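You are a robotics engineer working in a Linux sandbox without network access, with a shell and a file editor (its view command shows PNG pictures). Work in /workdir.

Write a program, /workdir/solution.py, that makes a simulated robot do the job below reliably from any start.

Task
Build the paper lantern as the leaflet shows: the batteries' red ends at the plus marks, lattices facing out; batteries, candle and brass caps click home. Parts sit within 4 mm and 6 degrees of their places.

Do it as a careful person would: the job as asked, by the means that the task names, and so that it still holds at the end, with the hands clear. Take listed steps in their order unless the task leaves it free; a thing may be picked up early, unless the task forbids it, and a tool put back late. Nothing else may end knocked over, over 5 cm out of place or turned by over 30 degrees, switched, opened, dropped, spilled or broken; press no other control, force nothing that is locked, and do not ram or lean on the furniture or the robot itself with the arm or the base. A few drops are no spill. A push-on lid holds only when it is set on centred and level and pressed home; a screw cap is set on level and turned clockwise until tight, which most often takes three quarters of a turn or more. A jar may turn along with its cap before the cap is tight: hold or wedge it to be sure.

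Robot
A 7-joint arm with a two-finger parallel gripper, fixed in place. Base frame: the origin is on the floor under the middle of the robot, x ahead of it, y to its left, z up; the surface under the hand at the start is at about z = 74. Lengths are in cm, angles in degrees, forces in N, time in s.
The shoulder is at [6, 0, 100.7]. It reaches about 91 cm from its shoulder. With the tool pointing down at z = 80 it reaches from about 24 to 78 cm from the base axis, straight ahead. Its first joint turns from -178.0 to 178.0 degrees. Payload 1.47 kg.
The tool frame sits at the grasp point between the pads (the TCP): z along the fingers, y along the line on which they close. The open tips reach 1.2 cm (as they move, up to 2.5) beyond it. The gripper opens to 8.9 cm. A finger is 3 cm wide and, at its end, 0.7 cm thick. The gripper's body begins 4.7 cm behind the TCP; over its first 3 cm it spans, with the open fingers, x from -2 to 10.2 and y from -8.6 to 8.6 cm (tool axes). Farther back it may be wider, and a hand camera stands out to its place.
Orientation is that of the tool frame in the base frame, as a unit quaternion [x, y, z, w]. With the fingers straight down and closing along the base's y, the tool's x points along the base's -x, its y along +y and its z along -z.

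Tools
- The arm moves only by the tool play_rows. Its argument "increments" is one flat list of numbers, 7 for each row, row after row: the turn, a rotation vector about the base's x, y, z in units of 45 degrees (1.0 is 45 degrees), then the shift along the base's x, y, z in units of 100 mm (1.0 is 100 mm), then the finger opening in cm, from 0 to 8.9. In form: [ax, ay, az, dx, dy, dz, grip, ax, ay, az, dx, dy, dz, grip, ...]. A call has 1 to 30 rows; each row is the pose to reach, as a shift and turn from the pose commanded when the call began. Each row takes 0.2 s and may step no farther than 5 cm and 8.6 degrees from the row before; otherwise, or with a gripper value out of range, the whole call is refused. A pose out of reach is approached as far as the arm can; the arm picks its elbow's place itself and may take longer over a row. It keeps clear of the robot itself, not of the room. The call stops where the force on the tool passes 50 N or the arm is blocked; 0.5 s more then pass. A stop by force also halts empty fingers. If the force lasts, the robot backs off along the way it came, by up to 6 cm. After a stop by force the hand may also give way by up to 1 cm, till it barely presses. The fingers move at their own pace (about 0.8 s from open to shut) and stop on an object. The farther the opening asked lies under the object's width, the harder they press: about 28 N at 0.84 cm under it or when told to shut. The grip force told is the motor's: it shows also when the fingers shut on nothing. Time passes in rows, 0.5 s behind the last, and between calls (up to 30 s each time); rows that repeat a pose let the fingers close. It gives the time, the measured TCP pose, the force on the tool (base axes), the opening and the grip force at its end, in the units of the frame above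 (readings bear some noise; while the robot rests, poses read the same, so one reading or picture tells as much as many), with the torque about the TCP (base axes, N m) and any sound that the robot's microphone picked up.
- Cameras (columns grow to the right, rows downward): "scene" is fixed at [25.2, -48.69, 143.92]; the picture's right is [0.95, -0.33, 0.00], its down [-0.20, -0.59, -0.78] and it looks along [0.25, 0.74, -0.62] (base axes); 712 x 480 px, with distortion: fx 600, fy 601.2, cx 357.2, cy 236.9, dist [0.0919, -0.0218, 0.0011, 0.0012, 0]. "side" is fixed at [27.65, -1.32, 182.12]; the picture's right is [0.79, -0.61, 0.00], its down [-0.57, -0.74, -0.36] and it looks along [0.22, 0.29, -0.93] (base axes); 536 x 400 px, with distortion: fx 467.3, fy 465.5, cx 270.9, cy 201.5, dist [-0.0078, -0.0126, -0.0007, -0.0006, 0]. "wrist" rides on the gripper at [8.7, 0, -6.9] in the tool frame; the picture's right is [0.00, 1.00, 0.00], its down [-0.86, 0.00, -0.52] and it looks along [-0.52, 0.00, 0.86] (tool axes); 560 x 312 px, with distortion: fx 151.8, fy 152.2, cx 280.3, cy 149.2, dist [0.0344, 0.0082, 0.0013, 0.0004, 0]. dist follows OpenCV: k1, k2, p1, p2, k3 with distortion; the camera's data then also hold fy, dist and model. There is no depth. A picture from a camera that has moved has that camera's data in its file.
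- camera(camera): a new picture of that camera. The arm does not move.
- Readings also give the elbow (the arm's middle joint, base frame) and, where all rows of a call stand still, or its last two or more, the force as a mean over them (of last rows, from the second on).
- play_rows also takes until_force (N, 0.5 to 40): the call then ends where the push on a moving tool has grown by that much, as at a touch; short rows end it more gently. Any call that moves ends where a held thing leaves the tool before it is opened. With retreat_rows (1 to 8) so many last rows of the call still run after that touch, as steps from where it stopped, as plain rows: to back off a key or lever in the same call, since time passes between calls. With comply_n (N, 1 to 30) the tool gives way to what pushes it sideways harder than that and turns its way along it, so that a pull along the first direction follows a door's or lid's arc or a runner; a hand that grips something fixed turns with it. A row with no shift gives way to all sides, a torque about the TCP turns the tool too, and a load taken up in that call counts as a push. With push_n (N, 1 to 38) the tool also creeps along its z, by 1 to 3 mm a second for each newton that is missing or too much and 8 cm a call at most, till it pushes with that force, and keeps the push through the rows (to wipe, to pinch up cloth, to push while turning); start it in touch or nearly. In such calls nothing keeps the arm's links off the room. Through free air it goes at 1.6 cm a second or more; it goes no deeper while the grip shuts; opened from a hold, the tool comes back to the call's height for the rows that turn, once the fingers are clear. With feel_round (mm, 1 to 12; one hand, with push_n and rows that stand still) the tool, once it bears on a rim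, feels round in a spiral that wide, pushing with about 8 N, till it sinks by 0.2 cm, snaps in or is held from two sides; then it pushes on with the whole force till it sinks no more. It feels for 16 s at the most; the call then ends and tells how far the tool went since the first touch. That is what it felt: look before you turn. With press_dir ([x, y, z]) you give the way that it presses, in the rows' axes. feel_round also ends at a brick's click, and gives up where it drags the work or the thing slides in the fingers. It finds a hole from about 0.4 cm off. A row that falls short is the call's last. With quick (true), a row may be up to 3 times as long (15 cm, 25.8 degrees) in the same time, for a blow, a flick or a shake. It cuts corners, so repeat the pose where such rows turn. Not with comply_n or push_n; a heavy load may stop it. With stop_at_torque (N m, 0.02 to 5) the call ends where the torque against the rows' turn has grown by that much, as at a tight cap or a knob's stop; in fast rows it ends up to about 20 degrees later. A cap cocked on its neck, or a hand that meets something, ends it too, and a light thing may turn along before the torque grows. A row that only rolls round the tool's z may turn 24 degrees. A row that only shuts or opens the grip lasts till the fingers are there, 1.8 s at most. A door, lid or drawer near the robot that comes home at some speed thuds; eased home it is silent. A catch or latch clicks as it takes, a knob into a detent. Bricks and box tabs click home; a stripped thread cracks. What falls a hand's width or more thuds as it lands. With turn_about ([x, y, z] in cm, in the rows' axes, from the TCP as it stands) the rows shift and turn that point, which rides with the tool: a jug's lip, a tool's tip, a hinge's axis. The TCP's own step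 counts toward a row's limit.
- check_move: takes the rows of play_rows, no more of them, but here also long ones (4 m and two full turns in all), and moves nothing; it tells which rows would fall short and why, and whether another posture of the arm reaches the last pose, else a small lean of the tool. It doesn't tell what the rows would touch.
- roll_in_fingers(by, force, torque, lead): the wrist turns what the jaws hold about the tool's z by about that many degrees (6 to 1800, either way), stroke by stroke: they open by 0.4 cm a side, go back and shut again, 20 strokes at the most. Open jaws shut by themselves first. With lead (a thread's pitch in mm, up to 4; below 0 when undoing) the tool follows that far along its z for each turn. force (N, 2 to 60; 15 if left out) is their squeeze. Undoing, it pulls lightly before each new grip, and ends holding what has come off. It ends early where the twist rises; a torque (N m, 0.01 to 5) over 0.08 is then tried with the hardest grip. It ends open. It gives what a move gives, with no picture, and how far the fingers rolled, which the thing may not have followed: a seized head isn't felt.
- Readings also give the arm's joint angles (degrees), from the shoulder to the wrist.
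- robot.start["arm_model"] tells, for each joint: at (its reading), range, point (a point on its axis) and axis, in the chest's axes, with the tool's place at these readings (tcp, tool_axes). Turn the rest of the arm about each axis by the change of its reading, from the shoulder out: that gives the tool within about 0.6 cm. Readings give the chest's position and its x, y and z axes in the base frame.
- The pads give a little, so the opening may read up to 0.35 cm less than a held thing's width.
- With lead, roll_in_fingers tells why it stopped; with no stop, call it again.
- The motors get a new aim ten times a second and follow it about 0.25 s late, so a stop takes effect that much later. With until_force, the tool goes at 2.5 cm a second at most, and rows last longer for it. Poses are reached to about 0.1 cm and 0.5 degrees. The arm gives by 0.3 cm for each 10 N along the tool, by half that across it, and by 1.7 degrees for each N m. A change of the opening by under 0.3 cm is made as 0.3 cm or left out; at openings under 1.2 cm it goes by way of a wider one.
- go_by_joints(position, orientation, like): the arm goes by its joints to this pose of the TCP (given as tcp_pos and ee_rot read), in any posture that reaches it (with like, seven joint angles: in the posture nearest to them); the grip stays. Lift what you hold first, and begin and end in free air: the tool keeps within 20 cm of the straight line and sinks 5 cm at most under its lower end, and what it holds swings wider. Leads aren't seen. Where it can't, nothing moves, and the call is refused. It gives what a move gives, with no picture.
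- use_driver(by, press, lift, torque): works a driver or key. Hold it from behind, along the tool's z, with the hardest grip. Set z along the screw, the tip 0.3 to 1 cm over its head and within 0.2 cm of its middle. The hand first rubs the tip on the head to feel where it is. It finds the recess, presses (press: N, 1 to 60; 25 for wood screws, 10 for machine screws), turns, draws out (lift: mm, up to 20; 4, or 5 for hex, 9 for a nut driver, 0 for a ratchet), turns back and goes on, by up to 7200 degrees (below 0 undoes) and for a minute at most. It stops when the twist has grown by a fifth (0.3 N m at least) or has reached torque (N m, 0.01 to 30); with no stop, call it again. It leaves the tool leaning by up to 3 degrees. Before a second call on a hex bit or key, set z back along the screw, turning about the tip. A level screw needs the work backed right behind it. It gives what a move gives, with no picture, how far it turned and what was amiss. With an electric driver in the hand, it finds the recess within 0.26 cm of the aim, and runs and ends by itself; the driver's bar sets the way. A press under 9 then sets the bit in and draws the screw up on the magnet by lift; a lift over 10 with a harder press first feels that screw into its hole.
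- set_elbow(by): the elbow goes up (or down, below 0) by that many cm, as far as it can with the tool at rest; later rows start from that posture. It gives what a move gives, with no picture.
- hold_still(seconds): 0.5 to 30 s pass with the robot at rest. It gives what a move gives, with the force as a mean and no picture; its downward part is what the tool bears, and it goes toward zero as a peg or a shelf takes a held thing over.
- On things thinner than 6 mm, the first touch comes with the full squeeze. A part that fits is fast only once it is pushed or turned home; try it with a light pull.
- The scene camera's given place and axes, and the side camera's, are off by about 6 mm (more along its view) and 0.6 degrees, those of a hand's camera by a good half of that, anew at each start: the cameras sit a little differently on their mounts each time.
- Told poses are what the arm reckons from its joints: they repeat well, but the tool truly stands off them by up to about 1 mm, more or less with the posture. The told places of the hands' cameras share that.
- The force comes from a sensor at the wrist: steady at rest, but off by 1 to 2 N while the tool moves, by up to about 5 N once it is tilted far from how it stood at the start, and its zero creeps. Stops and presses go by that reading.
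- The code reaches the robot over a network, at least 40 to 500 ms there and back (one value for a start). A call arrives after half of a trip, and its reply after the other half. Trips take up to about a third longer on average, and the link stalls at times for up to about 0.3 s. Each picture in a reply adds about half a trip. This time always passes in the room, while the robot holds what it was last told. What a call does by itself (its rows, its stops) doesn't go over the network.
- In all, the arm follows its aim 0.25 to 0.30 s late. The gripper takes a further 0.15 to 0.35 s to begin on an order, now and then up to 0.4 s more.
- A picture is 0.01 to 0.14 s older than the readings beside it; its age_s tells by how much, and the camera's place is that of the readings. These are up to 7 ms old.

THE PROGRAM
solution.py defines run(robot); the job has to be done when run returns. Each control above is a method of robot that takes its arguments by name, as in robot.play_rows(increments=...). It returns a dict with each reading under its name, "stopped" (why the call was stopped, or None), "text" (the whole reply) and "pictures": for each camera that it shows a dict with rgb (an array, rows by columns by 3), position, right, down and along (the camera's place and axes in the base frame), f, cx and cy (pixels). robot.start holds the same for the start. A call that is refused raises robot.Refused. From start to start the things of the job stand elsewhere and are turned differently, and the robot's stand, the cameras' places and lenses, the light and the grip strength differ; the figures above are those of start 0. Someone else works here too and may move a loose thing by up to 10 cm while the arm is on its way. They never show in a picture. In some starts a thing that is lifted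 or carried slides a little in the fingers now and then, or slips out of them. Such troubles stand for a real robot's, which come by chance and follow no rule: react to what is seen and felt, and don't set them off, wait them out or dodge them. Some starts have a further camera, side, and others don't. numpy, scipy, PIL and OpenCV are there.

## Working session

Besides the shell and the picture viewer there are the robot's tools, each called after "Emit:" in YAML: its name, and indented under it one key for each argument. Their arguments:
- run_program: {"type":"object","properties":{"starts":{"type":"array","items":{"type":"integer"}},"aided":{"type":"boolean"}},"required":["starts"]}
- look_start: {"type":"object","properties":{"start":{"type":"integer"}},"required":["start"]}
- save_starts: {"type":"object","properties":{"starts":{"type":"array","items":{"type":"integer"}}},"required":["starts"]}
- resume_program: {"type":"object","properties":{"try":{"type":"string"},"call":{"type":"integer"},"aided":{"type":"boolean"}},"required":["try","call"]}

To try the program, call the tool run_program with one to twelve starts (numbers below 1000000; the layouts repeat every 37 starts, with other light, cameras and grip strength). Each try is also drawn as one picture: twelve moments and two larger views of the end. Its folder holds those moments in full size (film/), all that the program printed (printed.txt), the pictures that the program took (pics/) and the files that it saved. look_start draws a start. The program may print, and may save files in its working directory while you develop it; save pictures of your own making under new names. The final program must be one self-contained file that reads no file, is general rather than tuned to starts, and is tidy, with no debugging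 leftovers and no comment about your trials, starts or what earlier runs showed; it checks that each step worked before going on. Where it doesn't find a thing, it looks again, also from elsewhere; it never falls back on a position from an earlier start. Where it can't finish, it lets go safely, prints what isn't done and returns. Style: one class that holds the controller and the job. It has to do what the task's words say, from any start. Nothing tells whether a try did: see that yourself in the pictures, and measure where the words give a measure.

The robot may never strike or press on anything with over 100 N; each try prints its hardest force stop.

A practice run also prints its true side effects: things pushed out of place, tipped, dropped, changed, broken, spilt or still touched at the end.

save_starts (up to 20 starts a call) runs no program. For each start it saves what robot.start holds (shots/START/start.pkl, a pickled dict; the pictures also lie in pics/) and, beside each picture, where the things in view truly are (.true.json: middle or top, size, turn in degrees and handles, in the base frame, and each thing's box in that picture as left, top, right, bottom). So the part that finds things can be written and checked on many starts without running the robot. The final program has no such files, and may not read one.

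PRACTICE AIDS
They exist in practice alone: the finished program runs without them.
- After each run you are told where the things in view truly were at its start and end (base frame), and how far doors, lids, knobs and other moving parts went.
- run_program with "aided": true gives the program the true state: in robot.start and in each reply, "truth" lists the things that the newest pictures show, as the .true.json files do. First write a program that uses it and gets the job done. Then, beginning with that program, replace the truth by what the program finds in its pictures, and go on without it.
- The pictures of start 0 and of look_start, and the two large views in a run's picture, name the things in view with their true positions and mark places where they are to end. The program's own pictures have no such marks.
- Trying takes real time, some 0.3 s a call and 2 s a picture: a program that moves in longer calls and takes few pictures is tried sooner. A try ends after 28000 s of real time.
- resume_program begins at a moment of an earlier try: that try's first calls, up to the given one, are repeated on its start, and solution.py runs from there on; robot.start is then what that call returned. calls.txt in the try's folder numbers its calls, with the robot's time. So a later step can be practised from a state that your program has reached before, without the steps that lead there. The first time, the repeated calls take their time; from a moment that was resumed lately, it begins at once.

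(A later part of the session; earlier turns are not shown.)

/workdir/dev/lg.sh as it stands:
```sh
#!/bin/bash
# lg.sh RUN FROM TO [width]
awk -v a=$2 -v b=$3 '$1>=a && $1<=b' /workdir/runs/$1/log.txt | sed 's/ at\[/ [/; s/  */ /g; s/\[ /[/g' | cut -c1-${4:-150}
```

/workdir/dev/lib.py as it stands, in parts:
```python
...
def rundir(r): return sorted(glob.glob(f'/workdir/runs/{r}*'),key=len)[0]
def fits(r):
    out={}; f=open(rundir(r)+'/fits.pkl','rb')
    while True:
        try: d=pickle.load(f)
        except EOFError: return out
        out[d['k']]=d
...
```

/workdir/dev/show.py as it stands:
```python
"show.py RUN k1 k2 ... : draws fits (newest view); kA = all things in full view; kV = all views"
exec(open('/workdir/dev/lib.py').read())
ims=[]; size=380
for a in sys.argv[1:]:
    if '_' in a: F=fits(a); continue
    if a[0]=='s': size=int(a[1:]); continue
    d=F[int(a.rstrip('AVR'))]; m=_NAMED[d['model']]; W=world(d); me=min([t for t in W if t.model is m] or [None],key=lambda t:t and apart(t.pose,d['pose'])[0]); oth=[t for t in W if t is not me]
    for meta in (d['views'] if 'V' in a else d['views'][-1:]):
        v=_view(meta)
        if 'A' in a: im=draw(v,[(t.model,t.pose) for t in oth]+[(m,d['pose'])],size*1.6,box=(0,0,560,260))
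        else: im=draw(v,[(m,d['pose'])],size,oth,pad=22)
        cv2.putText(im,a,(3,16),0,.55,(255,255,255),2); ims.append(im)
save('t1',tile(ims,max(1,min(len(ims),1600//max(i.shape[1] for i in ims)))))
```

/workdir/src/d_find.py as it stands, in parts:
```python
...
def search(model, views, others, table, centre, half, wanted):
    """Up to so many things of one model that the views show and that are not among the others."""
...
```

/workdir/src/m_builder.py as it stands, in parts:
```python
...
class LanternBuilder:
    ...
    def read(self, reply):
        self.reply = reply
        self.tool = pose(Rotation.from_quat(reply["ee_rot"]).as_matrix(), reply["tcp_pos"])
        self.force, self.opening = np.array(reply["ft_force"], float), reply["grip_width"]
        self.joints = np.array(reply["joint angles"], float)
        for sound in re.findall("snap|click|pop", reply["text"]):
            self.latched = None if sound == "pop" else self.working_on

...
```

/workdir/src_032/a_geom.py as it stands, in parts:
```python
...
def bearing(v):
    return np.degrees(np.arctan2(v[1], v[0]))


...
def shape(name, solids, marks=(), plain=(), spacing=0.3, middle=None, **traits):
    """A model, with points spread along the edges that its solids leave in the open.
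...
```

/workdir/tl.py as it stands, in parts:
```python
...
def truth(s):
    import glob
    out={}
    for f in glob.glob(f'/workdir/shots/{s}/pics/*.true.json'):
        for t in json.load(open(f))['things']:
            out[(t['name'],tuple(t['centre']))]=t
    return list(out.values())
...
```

```bash
cd /workdir && dev/lg.sh 033_start63 368 430 200 | head -40; grep -h -B4 "has slid in the fingers" runs/0[23]*_start*/log.txt | grep -E "hold|slid #" | awk '{$1="";$2="";print}' | sed -E 's/at\[[^]]*\]//; s/  */ /g' | cut -c1-170 | head -50
```

```text
369 665s refit #112 red panel s0.65 c1.00 n416 [70.87 14.48 80.67] err[0.17 -0.02 -0.03] yaw1 t0 0.65 [-0.01 0.06 -0.01] [0.32 0.07 0.05]
369 665s plan red panel ('red panels', 1) cost 1.5 open 2.4 gap 0.60 tilt 0/0 [0. 0. 9.77 0. 180. 0. ]
371 667s refit #113 red panel s0.66 c1.00 n667 [70.85 14.5 80.69] err[0.15 0. -0.01] yaw1 t0 0.72 [-0.02 0.03 0.01] [-0.26 -0.18 0.06]
376 675s hold #114 red panel s0.64 c0.75 n290 [70.96 14.56 84.44] err[0.06 -0.04 -0.06] yaw0 t0 [0.01 -0. -0.37] | alt 0.65 n290 [-0. 0.01 -0.38] 0.61
377 678s MISHAP a red panel slipped out of the fingers
377 678s TROUBLE a red panel slipped out of the fingers
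377 678s --- red panels cpu 68
379 682s refit #115 red panel s0.55 c0.73 n313 [63.49 13.18 80.68] err[0.09 -0.12 -0.02] yaw1 t4 0.55 [-0.41 0.04 -0.02] [0.49 -3.48 0.05]
379 682s plan red panel ('red panels', 1) cost 1.4 open 2.4 gap 0.35 tilt 4/0 [0. 0. 9.77 0. 180. 0. ]
381 683s refit #116 red panel s0.63 c0.91 n577 [63.5 13.18 80.68] err[0.1 -0.12 -0.02] yaw1 t4 0.72 [0.01 -0. -0.01] [-0.15 -0.14 -0.09]
386 692s hold #117 red panel s0.70 c0.75 n280 [63.61 13.12 84.42] err[0.11 -0.28 0.02] yaw-0 t4 [-0.01 -0.01 -1.06] | alt 0.71 n284 [-0.02 -0.12 -1.89] 0.61
388 697s hold #118 red panel s0.68 c0.85 n281 [54.32 -7.8 97.68] err[-0.08 -0.3 0.38] yaw0 t1 [-0.04 0.02 -0.75] | alt 0.71 n273 [-0. 0.15 -1.57] 0.61
388 697s plinth #119 plinth s0.47 c0.98 n1995 [60.27 -9. 75.97] err[-0.03 0. -0.03] yaw0 t0 30 [0.07 0.07 -0. ] -0.1
390 703s corner A 0 -0.01 [-5.37 0.08 11.5 5.5 0.06 12.34] [0.3 0.2 -0.1] [-0.06, 0.06, -0.02]
392 706s corner B 0 [-5.54 -0.02 11.44 5.36 -0.04 11.47] [0.4 -0.1 -0.7] [-0.06, 0.1, -0.01] False
395 717s lowered 0.96 [0.2 -3. -1.1]
397 723s lowered 0.41 [0.1 -2.4 -0.3]
399 728s lowered 0.35 [0.2 -2.5 0.4]
401 733s lowered 0.36 [-0.1 -2.1 0.8]
403 738s lowered 0.37 [0.3 -1.1 -0.1]
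406 741s plinth #120 plinth s0.47 c0.86 n3019 [60.33 -9.01 75.98] err[0.03 -0.01 -0.02] yaw0 t0 30 [0.06 -0.01 0. ] -0.1
406 741s check #121 red panel s0.78 c1.00 n188 [54.51 -7.65 82.69] err[0.01 -0.05 -0.01] yaw1 t0 0.09 [0.03 0.04 -0.01] [0.78 0.79 0.78 0.79 0.15 0.22]
406 741s --- red panels cpu 73
407 746s resync 0.18 0.2
424 777s resync 0.14 0.3
426 778s found #122 red panel s0.46 c1.00 n1158 [61.66 6.62 76.9 ] err[-0.64 -0.28 0.1 ] yaw-1 t92
430 792s locate #123 red panel s0.51 c1.00 n1506 [62.58 6.22 76.73] err[0.28 -0.68 -0.07] yaw0 t92 new 0.47 alone 0.49 0.1 up -0.11 [0.92 -0.4 -0.17]
430 792s TROUBLE there is no way to take a red panel
430 792s --- red panels cpu 90
 hold #81 cream panel s0.33 c1.00 n219 err[-0.13 -0.15 2.1 ] yaw0 t1 [-0.04 -0.01 -0.36] | alt 0.56 n197 [ 0.04 1.53 -4.58] 0.6
 slid #82 cream panel s0.56 c1.00 n197 err[-0.08 -0.47 0.58] yaw1 t1 [ 0.04 1.53 -4.58]
 hold #83 cream panel s0.50 c0.81 n201 err[-0.4 0.15 0.56] yaw-0 t5 [-0.04 -0. 0.7 ] | alt 0.55 n205 [-0.01 0.45 5.46] 0.6
 slid #98 cream panel s0.68 c0.86 n202 err[-0.03 -0.02 0.03] yaw-0 t3 [-0.09 0.86 3.95]
 hold #100 cream panel s0.74 c0.91 n202 err[-0.09 0. -0. ] yaw-0 t0 [-0.01 0.01 -0.08] | alt 0.75 n201 [-0.03 0.04 -0.27] 0.6
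 slid #98 red panel s0.79 c0.81 n219 err[-0.01 0.14 -0.11] yaw0 t0 [-0.08 0.72 0.05]
 hold #100 red panel s0.78 c0.81 n219 err[-0.07 0.07 -0.09] yaw0 t0 [-0.01 0.01 -0.07] | alt 0.77 n219 [-0.04 0.05 -0.37] 0.59
 hold #188 cream panel s0.36 c0.75 n283 err[-1.08 0.82 0.15] yaw0 t3 [-0. -0.03 0.38] | alt 0.37 n289 [ 0.06 -0.07 0.57] 0.6
 slid #100 red panel s0.78 c1.00 n270 err[-0.06 -0.09 0.02] yaw-1 t0 [-0.08 0.6 0.28]
 hold #102 red panel s0.78 c0.98 n270 err[-0.05 -0.07 0.01] yaw-1 t0 [0. 0.01 0.03] | alt 0.78 n272 [0.01 0. 0.03] 0.61
 hold #113 red panel s0.47 c1.00 n287 err[-0.05 -0.05 1.89] yaw0 t0 [-0.07 0. -0.18] | alt 0.69 n243 [-0.02 1.78 0.22] 0.61
 slid #114 red panel s0.69 c1.00 n243 err[-0.06 -0.14 0.11] yaw-0 t0 [-0.02 1.78 0.22]
 hold #115 red panel s0.66 c1.00 n240 err[0.02 0.03 0.11] yaw0 t0 [-0.07 0.01 0.02] | alt 0.67 n240 [-0.1 0.04 -0.17] 0.61
 slid #94 cream panel s0.81 c0.87 n238 err[-0.06 -0.06 -0.05] yaw-0 t0 [-0.02 0.71 -0.01]
 hold #96 cream panel s0.82 c0.86 n238 err[-0.01 -0.14 0.03] yaw-0 t0 [-0.01 0. 0.01] | alt 0.82 n238 [-0.01 0. 0.01] 0.59
 slid #115 red panel s0.76 c1.00 n240 err[ 0. -0.09 -0.01] yaw0 t0 [0. 0.7 0.06]
 hold #117 red panel s0.73 c1.00 n240 err[ 0. -0.08 0.01] yaw0 t0 [-0.01 0. -0.04] | alt 0.73 n240 [-0.01 0.01 -0.07] 0.59
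 hold #114 red panel s0.65 c1.00 n283 err[0.01 0.04 0.04] yaw0 t0 [ 0. -0. 0.05] | alt 0.68 n270 [0.04 0.32 2.56] 0.6
 slid #120 red panel s0.64 c1.00 n284 err[-0.01 -0.05 0.02] yaw-0 t0 [0.03 0.64 0.14]
 hold #122 red panel s0.66 c1.00 n283 err[ 0.01 -0.04 0.04] yaw-0 t0 [-0.01 0.01 -0.1 ] | alt 0.66 n283 [-0.01 0.02 -0.08] 0.6
 slid #90 cream panel s0.81 c0.97 n253 err[-0.05 -0.03 0.01] yaw0 t0 [-0.08 1.11 0.47]
 hold #92 cream panel s0.82 c0.97 n255 err[-0.03 -0.05 0.04] yaw0 t0 [-0.01 -0. 0.01] | alt 0.82 n253 [-0.01 -0.01 0.02] 0.6
 slid #113 cream panel s0.70 c1.00 n274 err[-0.1 0.02 -0.13] yaw-0 t1 [-0.02 0.63 1. ]
 hold #115 cream panel s0.68 c1.00 n273 err[-0.09 0.11 -0.12] yaw0 t0 [-0.04 -0.01 -0.51] | alt 0.72 n276 [-0. -0.13 -0.83] 0.6
 slid #95 cream panel s0.84 c0.66 n296 err[-0.11 0.08 -0.32] yaw1 t1 [-0.06 0.31 0.73]
 hold #96 cream panel s0.61 c0.92 n294 err[-0.18 -0.05 0.43] yaw0 t1 [-0.01 0.02 -0.54] | alt 0.78 n278 [ 0.11 0.4 -0.17] 0.6
 slid #97 cream panel s0.78 c0.96 n278 err[-0.05 -0. 0.05] yaw0 t1 [ 0.11 0.4 -0.17]
 slid #102 cream panel s0.75 c1.00 n241 err[-0.24 -0.08 0.04] yaw1 t1 [ 0.07 2.04 -0.1 ]
 hold #104 cream panel s0.75 c0.97 n241 err[-0.23 -0.09 0.11] yaw1 t1 [ 0.01 -0. 0.04] | alt 0.77 n239 [0. 0.17 0.94] 0.6
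 slid #86 cream panel s0.66 c0.79 n276 err[ 0.05 0.07 -0.05] yaw-0 t0 [ 0.02 0.66 -0.61]
 hold #88 cream panel s0.63 c0.80 n275 err[ 0.05 0.01 -0.05] yaw-0 t0 [ 0.03 -0.01 -0.05] | alt 0.63 n273 [ 0.02 -0. -0.13] 0.6
 slid #81 cream panel s0.77 c0.86 n244 err[ 0.03 -0.08 -0.42] yaw-0 t0 [-0.2 0.39 0.44]
 hold #82 cream panel s0.47 c0.83 n240 err[-0.11 0.07 0.19] yaw-0 t1 [-0.04 0.01 0.26] | alt 0.80 n232 [-0.13 0.37 -0.58] 0.6
 slid #83 cream panel s0.80 c0.96 n232 err[-0.21 0.09 -0.17] yaw-0 t1 [-0.13 0.37 -0.58]
 slid #97 cream panel s0.73 c0.90 n245 err[-0.03 -0.02 -0.25] yaw-1 t1 [-0.02 0.52 -0.41]
 hold #99 cream panel s0.71 c0.95 n245 err[-0.09 0.01 -0.21] yaw-0 t0 [-0.01 0. -0.11] | alt 0.74 n238 [-0.01 0.12 -0.19] 0.6
 slid #104 cream panel s0.70 c0.79 n220 err[-0.05 0.06 -0.11] yaw0 t0 [ 0.05 2.94 -0.2 ]
 hold #106 cream panel s0.73 c0.79 n220 err[-0.12 0.06 -0.06] yaw0 t0 [-0.02 0.01 -0.22] | alt 0.75 n219 [-0.05 0.31 0.81] 0.6
 slid #84 cream panel s0.56 c0.97 n268 err[-0.05 0.1 -0.01] yaw-0 t1 [ 0.02 0.88 -0.11]
 hold #86 cream panel s0.61 c1.00 n265 err[-0.02 0.05 -0.01] yaw-1 t1 [ 0.04 0. -0.28] | alt 0.60 n265 [ 0.03 0.01 -0.3 ] 0.59
 slid #91 cream panel s0.47 c0.86 n251 err[-0.09 1.72 0.73] yaw-0 t12 [0.03 1.69 1.07]
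 hold #93 cream panel s0.40 c0.84 n249 err[-0.05 1.73 0.81] yaw-1 t11 [ 0.05 -0. 0.2 ] | alt 0.41 n239 [0.1 0.47 0.33] 0.59
 hold #105 red panel s0.31 c0.85 n316 err[-0.01 0.23 2.71] yaw0 t0 [ 0.01 0. -0.1 ] | alt 0.74 n236 [-0. 2.67 0.91] 0.61
 slid #106 red panel s0.74 c1.00 n236 err[-0.02 0.21 0.04] yaw-0 t0 [-0. 2.67 0.91]
 hold #107 red panel s0.69 c0.81 n235 err[-0.12 -0.03 -0.02] yaw-0 t1 [ 0.04 -0. -0.15] | alt 0.69 n235 [ 0.05 -0.02 -0.09] 0.61
 slid #95 cream panel s0.81 c0.95 n232 err[-0.06 -0.18 -0.02] yaw0 t2 [ 0.04 2.46 -2.17]
 hold #96 cream panel s0.52 c1.00 n221 err[-0.09 -0.22 0.28] yaw-0 t0 [-0.01 0. -0.97] | alt 0.65 n215 [-0.05 0.42 -0.8 ] 0.59
 slid #97 cream panel s0.65 c0.99 n215 err[-0.09 -0.23 -0.14] yaw-0 t0 [-0.05 0.42 -0.8 ]
 slid #102 cream panel s0.70 c0.95 n249 err[-0.05 -0.12 -0.07] yaw-0 t0 [-0.02 1.53 -0.61]
 hold #104 cream panel s0.65 c0.94 n242 err[-0.07 -0.17 -0.11] yaw-0 t1 [-0.02 0.01 -0.08] | alt 0.66 n241 [-0.05 0.04 -0.18] 0.59
```

```bash
cd /workdir && for r in 033_start63 033_start83 033_start86 022_start10 025_start23; do python - <<E
import json
L=open('/workdir/runs/$r/truth.log').read().strip().split('\n')
seen={}
for l in L[-12:]:
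    for t in json.loads(l.split(' ',1)[1]):
        if 'panel' in t[0] and (t[3] or 0)>3 or 'panel' in t[0] and abs(t[1][2]-79.9)<.2: seen[t[0]]=t
print('$r',seen)
E
ls runs/$r/film | tail -3 | tr '\n' ' '; done
```

```text
033_start63 {'red lattice panel': ['red lattice panel', [62.3, 6.9, 76.8], -105.0, 92]}
09_594s.png 10_777s.png 11_842s.png 033_start83 {'red lattice panel': ['red lattice panel', [51.6, 35.8, 79.9], -150.0, 0]}
09_975s.png 10_1144s.png 11_1287s.png 033_start86 {'red lattice panel': ['red lattice panel', [32.9, 58.9, 75.6], -123.0, 76]}
09_454s.png 10_603s.png 11_725s.png 022_start10 {'cream lattice panel': ['cream lattice panel', [31.8, 41.3, 76.0], 145.0, 88]}
09_452s.png 10_566s.png 11_693s.png 025_start23 {'cream lattice panel': ['cream lattice panel', [23.2, 37.9, 77.8], 4.0, 118]}
09_1082s.png 10_1346s.png 11_1539s.png 
```

```bash
cd /workdir && python - <<'E'
import cv2,glob,numpy as np
ims=[]
for r in ['033_start63','033_start83','033_start86','022_start10','025_start23','033_start91']:
    f=sorted(glob.glob(f'runs/{r}/film/11_*'))[0]; im=cv2.imread(f); ims.append(cv2.resize(im,(600,int(600*im.shape[0]/im.shape[1])))[:400])
h=min(i.shape[0] for i in ims); ims=[i[:h] for i in ims]
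cv2.imwrite('v/t1.png',np.vstack([np.hstack(ims[:3]),np.hstack(ims[3:])])); print(h, im.shape)
E
grep -c squared runs/0[23]*_start*/log.txt | awk -F: '{s+=$2} END{print s}'
```

```text
375 (400, 640, 3)
35
```

View /workdir/v/t1.png

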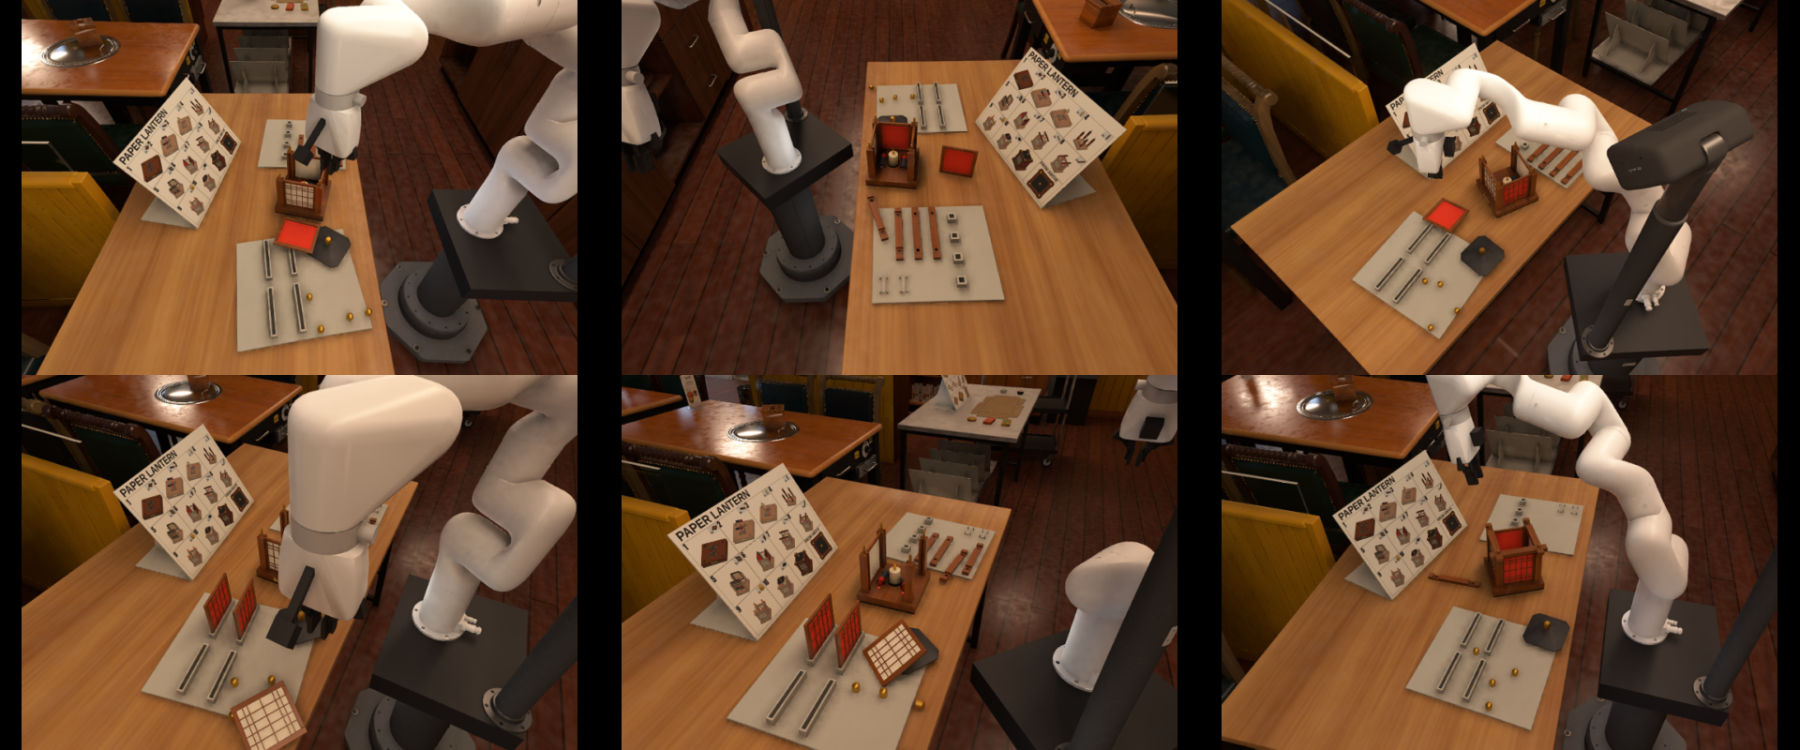

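```bash
cd /workdir && grep -n -E "^[0-9]+ [0-9]+s (plan|replan|---|TROUBLE|MISHAP|MAKING)|locate.*rail" runs/033_start91/log.txt | awk -F: '{split($2,a," "); if (a[1]>395) print $2}' | sed -E 's/  */ /g' | cut -c1-175 | head -60
```

```text
405 737s --- lower rails cpu 77
409 744s locate #131 rail s0.59 c1.00 n798 at[ 42.4 -54.83 75. ] err[-0.1 0.07 -0.1 ] yaw0 t23 new 0.49 alone 0.59 0.5 up -0.91 [-0.05 -0.36 0.63]
409 744s plan rail None cost 5.3 open 4.1 gap 0.58 tilt 13/0 [ -1.9 -0.44 -2.25 -11. 0. -0. ]
411 750s locate #132 rail s0.53 c0.97 n1183 at[ 42.5 -54.79 74.67] err[-0. 0.11 -0.43] yaw-0 t23 new 0.41 alone 0.48 1.4 up -0.95 [ 0.09 0.04 -0.32]
423 775s --- lower rails cpu 80
427 782s locate #135 rail s0.68 c1.00 n1053 at[ 46.5 -34.25 75.41] err[-0.1 0.05 0.01] yaw0 t180 new 0.62 alone 0.75 0.5 up -1.00 [-0.04 0.03 0.01]
427 782s plan rail None cost 7.7 open 3.8 gap 0.60 tilt 37/52 [ -0.59 0. -2.57 57.86 0. 170.45]
429 788s locate #136 rail s0.66 c1.00 n1377 at[ 46.51 -34.26 75.41] err[-0.09 0.04 0.01] yaw0 t180 new 0.68 alone 0.76 0.4 up -1.00 [ 0.01 -0. 0.01]
441 813s --- lower rails cpu 86
445 820s locate #139 rail s0.63 c0.44 n940 at[67.97 3.98 82.4 ] err[-0.13 -0.02 0. ] yaw24 t90 new 0.66 alone 0.66 0.1 up 0.00 [-0.03 -0.02 0. ]
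445 820s plan rail ('lower rails', 1) cost 6.5 open 3.8 gap 0.60 tilt 45/45 [ -1.52 0. 1.52 0. 135. 0. ]
448 828s locate #140 rail s0.63 c0.49 n1224 at[67.98 3.98 82.4 ] err[-0.12 -0.02 0. ] yaw13 t90 new 0.63 alone 0.65 0.4 up 0.00 [ 0.01 0. -0. ]
464 861s --- upper rails cpu 92
468 867s locate #149 rail s0.68 c1.00 n1118 at[ 41.51 -34.22 75.41] err[-0.09 0.08 0.01] yaw0 t180 new 0.70 alone 0.68 0.3 up -1.00 [0.02 0.03 0.01]
468 867s plan rail ('upper rails', 1) cost 0.8 open 3.8 gap 0.60 tilt 0/0 [ -0. 0. -2.15 0. 0. 180. ]
471 870s locate #150 rail s0.69 c1.00 n1565 at[ 41.54 -34.28 75.4 ] err[-0.06 0.02 0. ] yaw-0 t180 new 0.77 alone 0.78 0.1 up -1.00 [ 0.02 -0.06 -0.01]
489 913s --- upper rails cpu 97
494 920s locate #156 rail s0.58 c1.00 n1232 at[63.97 -3.97 74.59] err[-0.13 0.03 -0.01] yaw-0 t0 new 0.67 alone 0.67 0.0 up 1.00 [-0.03 0.03 -0.01]
494 920s plan rail None cost 0.5 open 3.8 gap 0.25 tilt 0/0 [ 0. 0. 2.15 180. -0. 0. ]
496 924s locate #157 rail s0.56 c0.96 n1757 at[63.98 -3.99 74.61] err[-0.12 0.01 0.01] yaw-0 t0 new 0.52 alone 0.53 0.2 up 1.00 [ 0.01 -0.01 0.02]
508 942s --- upper rails cpu 100
512 946s locate #160 rail s0.59 c1.00 n1144 at[64.04 -3.97 74.62] err[-0.16 0.03 0.02] yaw0 t0 new 0.64 alone 0.64 0.1 up 1.00 [0.04 0.03 0.02]
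512 946s plan rail None cost 0.4 open 3.8 gap 0.25 tilt 0/0 [ 0. 0. 2.15 180. -0. 0. ]
514 950s locate #161 rail s0.55 c0.97 n1672 at[64.07 -3.97 74.62] err[-0.13 0.03 0.02] yaw0 t0 new 0.51 alone 0.53 0.3 up 1.00 [ 0.02 0. -0. ]
527 968s --- upper rails cpu 103
531 971s locate #164 rail s0.55 c1.00 n1144 at[63.98 -4.12 74.61] err[-0.12 -0.02 0.01] yaw0 t0 new 0.62 alone 0.63 0.1 up 1.00 [-0.02 -0.12 0.01]
531 971s plan rail None cost 0.4 open 3.8 gap 0.25 tilt 0/0 [ 0. 0. 2.15 180. -0. 0. ]
533 975s locate #165 rail s0.52 c1.00 n1666 at[63.99 -4.08 74.62] err[-0.11 0.02 0.02] yaw0 t0 new 0.50 alone 0.54 0.4 up 1.00 [0.01 0.03 0.01]
545 993s --- upper rails cpu 106
550 997s locate #168 rail s0.57 c1.00 n1134 at[63.94 -4.08 74.61] err[-0.16 -0.08 0.01] yaw-0 t0 new 0.64 alone 0.64 0.2 up 1.00 [-0.06 -0.08 0.01]
550 997s plan rail None cost 0.4 open 3.8 gap 0.25 tilt 0/0 [ 0. 0. 2.15 180. -0. 0. ]
552 1002s locate #169 rail s0.53 c1.00 n1658 at[63.96 -4.06 74.61] err[-0.14 -0.06 0.01] yaw-0 t0 new 0.48 alone 0.52 0.4 up 1.00 [0.02 0.02 0. ]
564 1019s --- upper rails cpu 109
568 1023s locate #172 rail s0.58 c1.00 n1142 at[64.02 -3.96 74.62] err[-0.08 -0.06 0.02] yaw0 t0 new 0.64 alone 0.64 0.2 up 1.00 [0.02 0.04 0.02]
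568 1023s TROUBLE there is no way to take a rail
568 1023s --- upper rails cpu 113
572 1030s locate #173 rail s0.59 c1.00 n1265 at[64.06 -3.95 74.62] err[-0.04 -0.05 0.02] yaw-0 t0 new 0.64 alone 0.63 0.2 up 1.00 [ 0.04 0.01 -0. ]
572 1030s TROUBLE there is no way to take a rail
572 1030s --- upper rails cpu 116
576 1036s locate #174 rail s0.57 c1.00 n1133 at[64.02 -3.97 74.6 ] err[-0.08 -0.07 0. ] yaw0 t0 new 0.63 alone 0.64 0.1 up 1.00 [-0.03 -0.03 -0.01]
576 1036s TROUBLE there is no way to take a rail
576 1036s --- upper rails cpu 119
580 1043s locate #175 rail s0.59 c1.00 n1258 at[64.05 -3.94 74.62] err[-0.05 -0.04 0.02] yaw-0 t0 new 0.64 alone 0.64 0.1 up 1.00 [0.03 0.03 0.01]
580 1043s TROUBLE there is no way to take a rail
580 1043s --- upper rails cpu 122
584 1050s locate #176 rail s0.57 c1.00 n1134 at[64.02 -3.96 74.61] err[-0.08 -0.06 0.01] yaw-0 t0 new 0.64 alone 0.64 0.1 up 1.00 [-0.03 -0.01 -0. ]
584 1050s TROUBLE there is no way to take a rail
584 1050s --- upper rails cpu 125
588 1056s locate #177 rail s0.58 c1.00 n1265 at[64.06 -3.95 74.62] err[-0.04 -0.05 0.02] yaw-0 t0 new 0.63 alone 0.63 0.1 up 1.00 [0.04 0.01 0. ]
588 1056s TROUBLE there is no way to take a rail
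588 1056s --- upper rails cpu 128
592 1063s locate #178 rail s0.58 c1.00 n1137 at[64.01 -3.96 74.62] err[-0.09 -0.06 0.02] yaw-0 t0 new 0.65 alone 0.65 0.2 up 1.00 [-0.05 -0.01 0.01]
592 1063s TROUBLE there is no way to take a rail
592 1063s --- upper rails cpu 131
596 1070s locate #179 rail s0.59 c1.00 n1263 at[64.06 -3.95 74.61] err[-0.04 -0.05 0.01] yaw-0 t0 new 0.64 alone 0.63 0.0 up 1.00 [ 0.05 0.01 -0.01]
596 1070s TROUBLE there is no way to take a rail
```

```bash
cd /workdir && dev/lg.sh 033_start63 74 150 200 | grep -v -E "TROUBLE|---" | head -26; awk '$1==84||$1==93||$1==102' runs/033_start63/calls.log | cut -c1-200; grep -E "found.*(candle|battery|cap)" runs/033_start63/log.txt | cut -c1-100
```

```text
75 139s pressed True -0.08 [-1.3 0.8 7.2] 0.0
80 148s locate #32 battery s0.67 c1.00 n298 [58.52 -53.25 74.69] err[-0.08 -0.05 -0.01] yaw-0 t0 new 0.67 alone 0.73 0.4 up 0.00 [-0.05 -0.35 -0.29]
80 148s plan battery None cost 4.7 open 2.1 gap 0.60 tilt 15/0 [-2.23 0.6 2.02 102.02 -13.43 132.95]
82 153s locate #33 battery s0.64 c1.00 n444 [58.49 -53.28 74.69] err[-0.11 -0.08 -0.01] yaw-0 t0 new 0.69 alone 0.71 0.2 up -0.00 [-0.03 -0.03 0. ]
89 163s locate #34 battery s0.65 c1.00 n300 [58.52 -53.23 74.69] err[-0.08 -0.03 -0.01] yaw-0 t0 new 0.67 alone 0.71 0.4 up 0.00 [0.03 0.05 -0. ]
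89 163s plan battery None cost 5.7 open 2.1 gap 0.60 tilt 23/7 [-2.28 0.61 1.71 8.83 67.1 -13.21]
91 169s locate #35 battery s0.64 c0.93 n458 [58.51 -53.25 74.69] err[-0.09 -0.05 -0.01] yaw-0 t0 new 0.59 alone 0.64 0.5 up 0.00 [-0.01 -0.02 -0. ]
98 181s locate #36 battery s0.74 c1.00 n297 [58.53 -53.26 74.68] err[-0.07 -0.06 -0.02] yaw0 t0 new 0.77 alone 0.77 0.1 up 0.00 [0.02 -0.01 -0. ]
98 181s plan battery None cost 7.8 open 2.1 gap 0.46 tilt 30/14 [-2.28 0.61 1.4 83.33 -10.97 144.34]
100 184s locate #37 battery s0.67 c1.00 n428 [58.51 -53.25 74.68] err[-0.09 -0.05 -0.02] yaw0 t0 new 0.55 alone 0.72 0.8 up 0.00 [-0.03 0. 0. ]
107 195s locate #38 battery s0.67 c1.00 n296 [58.52 -53.27 74.68] err[-0.08 -0.07 -0.02] yaw-1 t0 new 0.65 alone 0.74 0.5 up -0.00 [0.01 -0.02 0. ]
107 195s plan battery None cost 9.2 open 2.1 gap 0.48 tilt 15/0 [-2.23 0.6 2.02 9.81 74.55 -12.78]
109 200s locate #39 battery s0.65 c0.97 n464 [58.52 -53.28 74.69] err[-0.08 -0.08 -0.01] yaw-0 t0 new 0.64 alone 0.66 0.6 up 0.00 [0. -0.01 0. ]
116 212s locate #40 battery s0.68 c1.00 n296 [58.53 -53.27 74.68] err[-0.07 -0.07 -0.02] yaw-0 t0 new 0.73 alone 0.77 0.3 up 0.00 [0.01 0.01 -0. ]
116 212s plan battery None cost 10.3 open 2.1 gap 0.33 tilt 15/0 [-2.23 0.6 2.02 102.02 -13.42 132.95]
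118 215s locate #41 battery s0.67 c1.00 n440 [58.52 -53.29 74.69] err[-0.08 -0.09 -0.01] yaw0 t0 new 0.72 alone 0.74 0.2 up -0.00 [-0.01 -0.02 0. ]
125 225s locate #42 battery s0.69 c1.00 n299 [58.54 -53.24 74.69] err[-0.06 -0.04 -0.01] yaw-0 t0 new 0.70 alone 0.72 0.2 up 0.00 [0.02 0.05 0. ]
125 225s plan battery None cost 11.0 open 2.1 gap 0.56 tilt 30/14 [-2.28 0.61 1.4 7.85 59.64 -13.59]
127 231s locate #43 battery s0.66 c0.90 n446 [58.53 -53.25 74.69] err[-0.07 -0.05 -0.01] yaw-0 t0 new 0.64 alone 0.67 0.3 up -0.00 [-0.01 -0.01 0. ]
131 240s resync 0.14 0.2
135 244s locate #44 battery s0.71 c1.00 n293 [58.52 -53.25 74.68] err[-0.08 -0.05 -0.02] yaw-0 t0 new 0.74 alone 0.77 0.2 up -0.00 [-0.02 0. -0.01]
135 244s plan battery None cost 12.6 open 2.1 gap 0.53 tilt 37/21 [-2.25 0.6 1.1 73.54 -9.68 149.13]
136 247s resync 0.16 0.2
138 248s locate #45 battery s0.70 c1.00 n424 [58.51 -53.25 74.68] err[-0.09 -0.05 -0.02] yaw-0 t0 new 0.71 alone 0.74 0.5 up -0.00 [-0.01 -0. 0. ]
143 256s hold #46 battery s0.42 c1.00 n141 [58.48 -53.19 78.34] err[-0.12 0.01 -0.06] yaw-1 t1 [-0.04 -0.02 -0.71] | alt 0.43 n142 [0. -0.06 -0.83] 1.41
145 261s hold #47 battery s0.41 c1.00 n141 [46.08 -18.04 78.25] err[-0.02 -0.14 -0.05] yaw-1 t16 [-0.02 -0. 0.15] | alt 0.42 n144 [-0.18 0.11 -1.28] 1.41
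84 157.2 play_rows 12r g2.1 {'until_force': 5} [60.34, -53.9, 77.5] F [1.0, -0.8, 1.5] T [-0.02, 0.05, -0.02] w 2.07 0.1 [-46, 68, 0, 46, 9, 53, -34] stopped in row 11: the force on the tool changed b
93 172.9 play_rows 12r g2.1 {'until_force': 5} [59.95, -53.72, 77.65] F [0.9, -0.9, 2.8] T [-0.03, 0.04, -0.03] w 2.07 0.0 [-33, 63, -25, 62, 46, 45, 126] stopped in row 12: the force on the tool chan
102 188.6 play_rows 13r g2.1 {'until_force': 5} [59.64, -53.58, 77.67] F [-0.2, 0.3, 2.6] T [0.02, 0.12, -0.02] w 2.07 0.1 [-55, 57, 12, 74, 14, 26, -46] stopped in row 11: the force on the tool chang
28 49s found #14 candle s0.46 c0.95 n249 at[ 56.33 -45.89  76.3 ]
28 49s found #15 battery s0.61 c0.99 n175 at[ 48.02 -50.99  75.48] err[ 0.02  0.01 -0.02] yaw1 t0
28 49s found #16 battery s0.54 c0.99 n215 at[ 58.57 -52.9   74.98] err[-0.03  0.3   0.28] yaw-3 t0
28 49s found #17 cap s0.74 c0.80 n83 at[49.06 29.82 75.7 ]
28 49s found #18 cap s0.66 c0.94 n118 at[59.04 25.11 75.7 ]
28 49s found #19 cap s0.71 c0.80 n101 at[56.38 32.79 75.7 ]
28 49s found #20 cap s0.58 c0.87 n78 at[44.26 28.57 75.7 ]
```

```bash
cd /workdir/dev && cat > t46.py <<'E'
from lib import *
import re
F=fits('033_start63'); calls={int(l.split()[0]):l for l in open(rundir('033_start63')+'/calls.log')}
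for k,c,g in ((33,84,[-2.23,0.6,2.02,102.02,-13.43,132.95]),(35,93,[-2.28,0.61,1.71,8.83,67.1,-13.21]),(37,102,[-2.28,0.61,1.4,83.33,-10.97,144.34]),(45,140,[-2.25,0.6,1.1,73.54,-9.68,149.13])):
    T=F[k]['pose']; P=F[k-1]['pose']
    p=np.array(eval(re.search(r'(\[[-\d., ]+\]) F',calls[c])[1])); p0=np.array(eval(re.search(r'(\[[-\d., ]+\]) F',calls[c-1])[1]))
    print(k,'from',p0,'stop',p,'bat',T[:3,3],T[:3,2],calls[c][-170:].strip())
print([ (n,T[:3,3]) for n,T,l in F[33]['things'] if 'mat' in n], bearing([T for n,T,l in F[33]['things'] if 'of the posts' in n][0][:3,0]))
E
python t46.py; python show.py s300 033_start63 33A 35A 37A >/dev/null; grep -c "met something at" ../runs/0[23]*_start*/log.txt | grep -v ":0"
```

```text
33 from [ 59.63 -53.6   80.19] stop [ 60.34 -53.9   77.5 ] bat [ 58.49 -53.28  74.69] [ 0.96 -0.29 -0.  ] 0, 46, 9, 53, -34] stopped in row 11: the force on the tool changed by as much as was asked; the commanded pose now lies on the row's line, as far along as the tool got
35 from [ 58.75 -53.34  80.54] stop [ 59.95 -53.72  77.65] bat [ 58.51 -53.25  74.69] [ 0.95 -0.3   0.  ] 5, 62, 46, 45, 126] stopped in row 12: the force on the tool changed by as much as was asked; the commanded pose now lies on the row's line, as far along as the tool got
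37 from [ 57.87 -52.99  80.69] stop [ 59.64 -53.58  77.67] bat [ 58.51 -53.25  74.68] [ 0.96 -0.29  0.  ] 2, 74, 14, 26, -46] stopped in row 11: the force on the tool changed by as much as was asked; the commanded pose now lies on the row's line, as far along as the tool got
45 from [ 56.98 -52.79  80.62] stop [ 59.57 -53.66  77.03] bat [ 58.51 -53.25  74.68] [ 0.96 -0.29 -0.  ] 140 253.1 play_rows 15r g2.1 {'until_force': 5} [59.57, -53.66, 77.03] F [-0.9, -1.0, 3.6] T [0.02, 0.21, -0.03] w 2.07 0.1 [-63, 58, 22, 80, 16, 14, -53]
[('mat of the panels', array([62.16, 20.46, 74.8 ])), ('mat of the posts', array([ 60.66, -37.43,  74.8 ]))] -92.02604502595311
../runs/021_start7/log.txt:1
../runs/024_start18/log.txt:1
../runs/024_start22/log.txt:1
../runs/024_start25/log.txt:1
../runs/025_start17/log.txt:1
../runs/030_start70/log.txt:1
../runs/033_start63/log.txt:6
../runs/033_start87/log.txt:1
```

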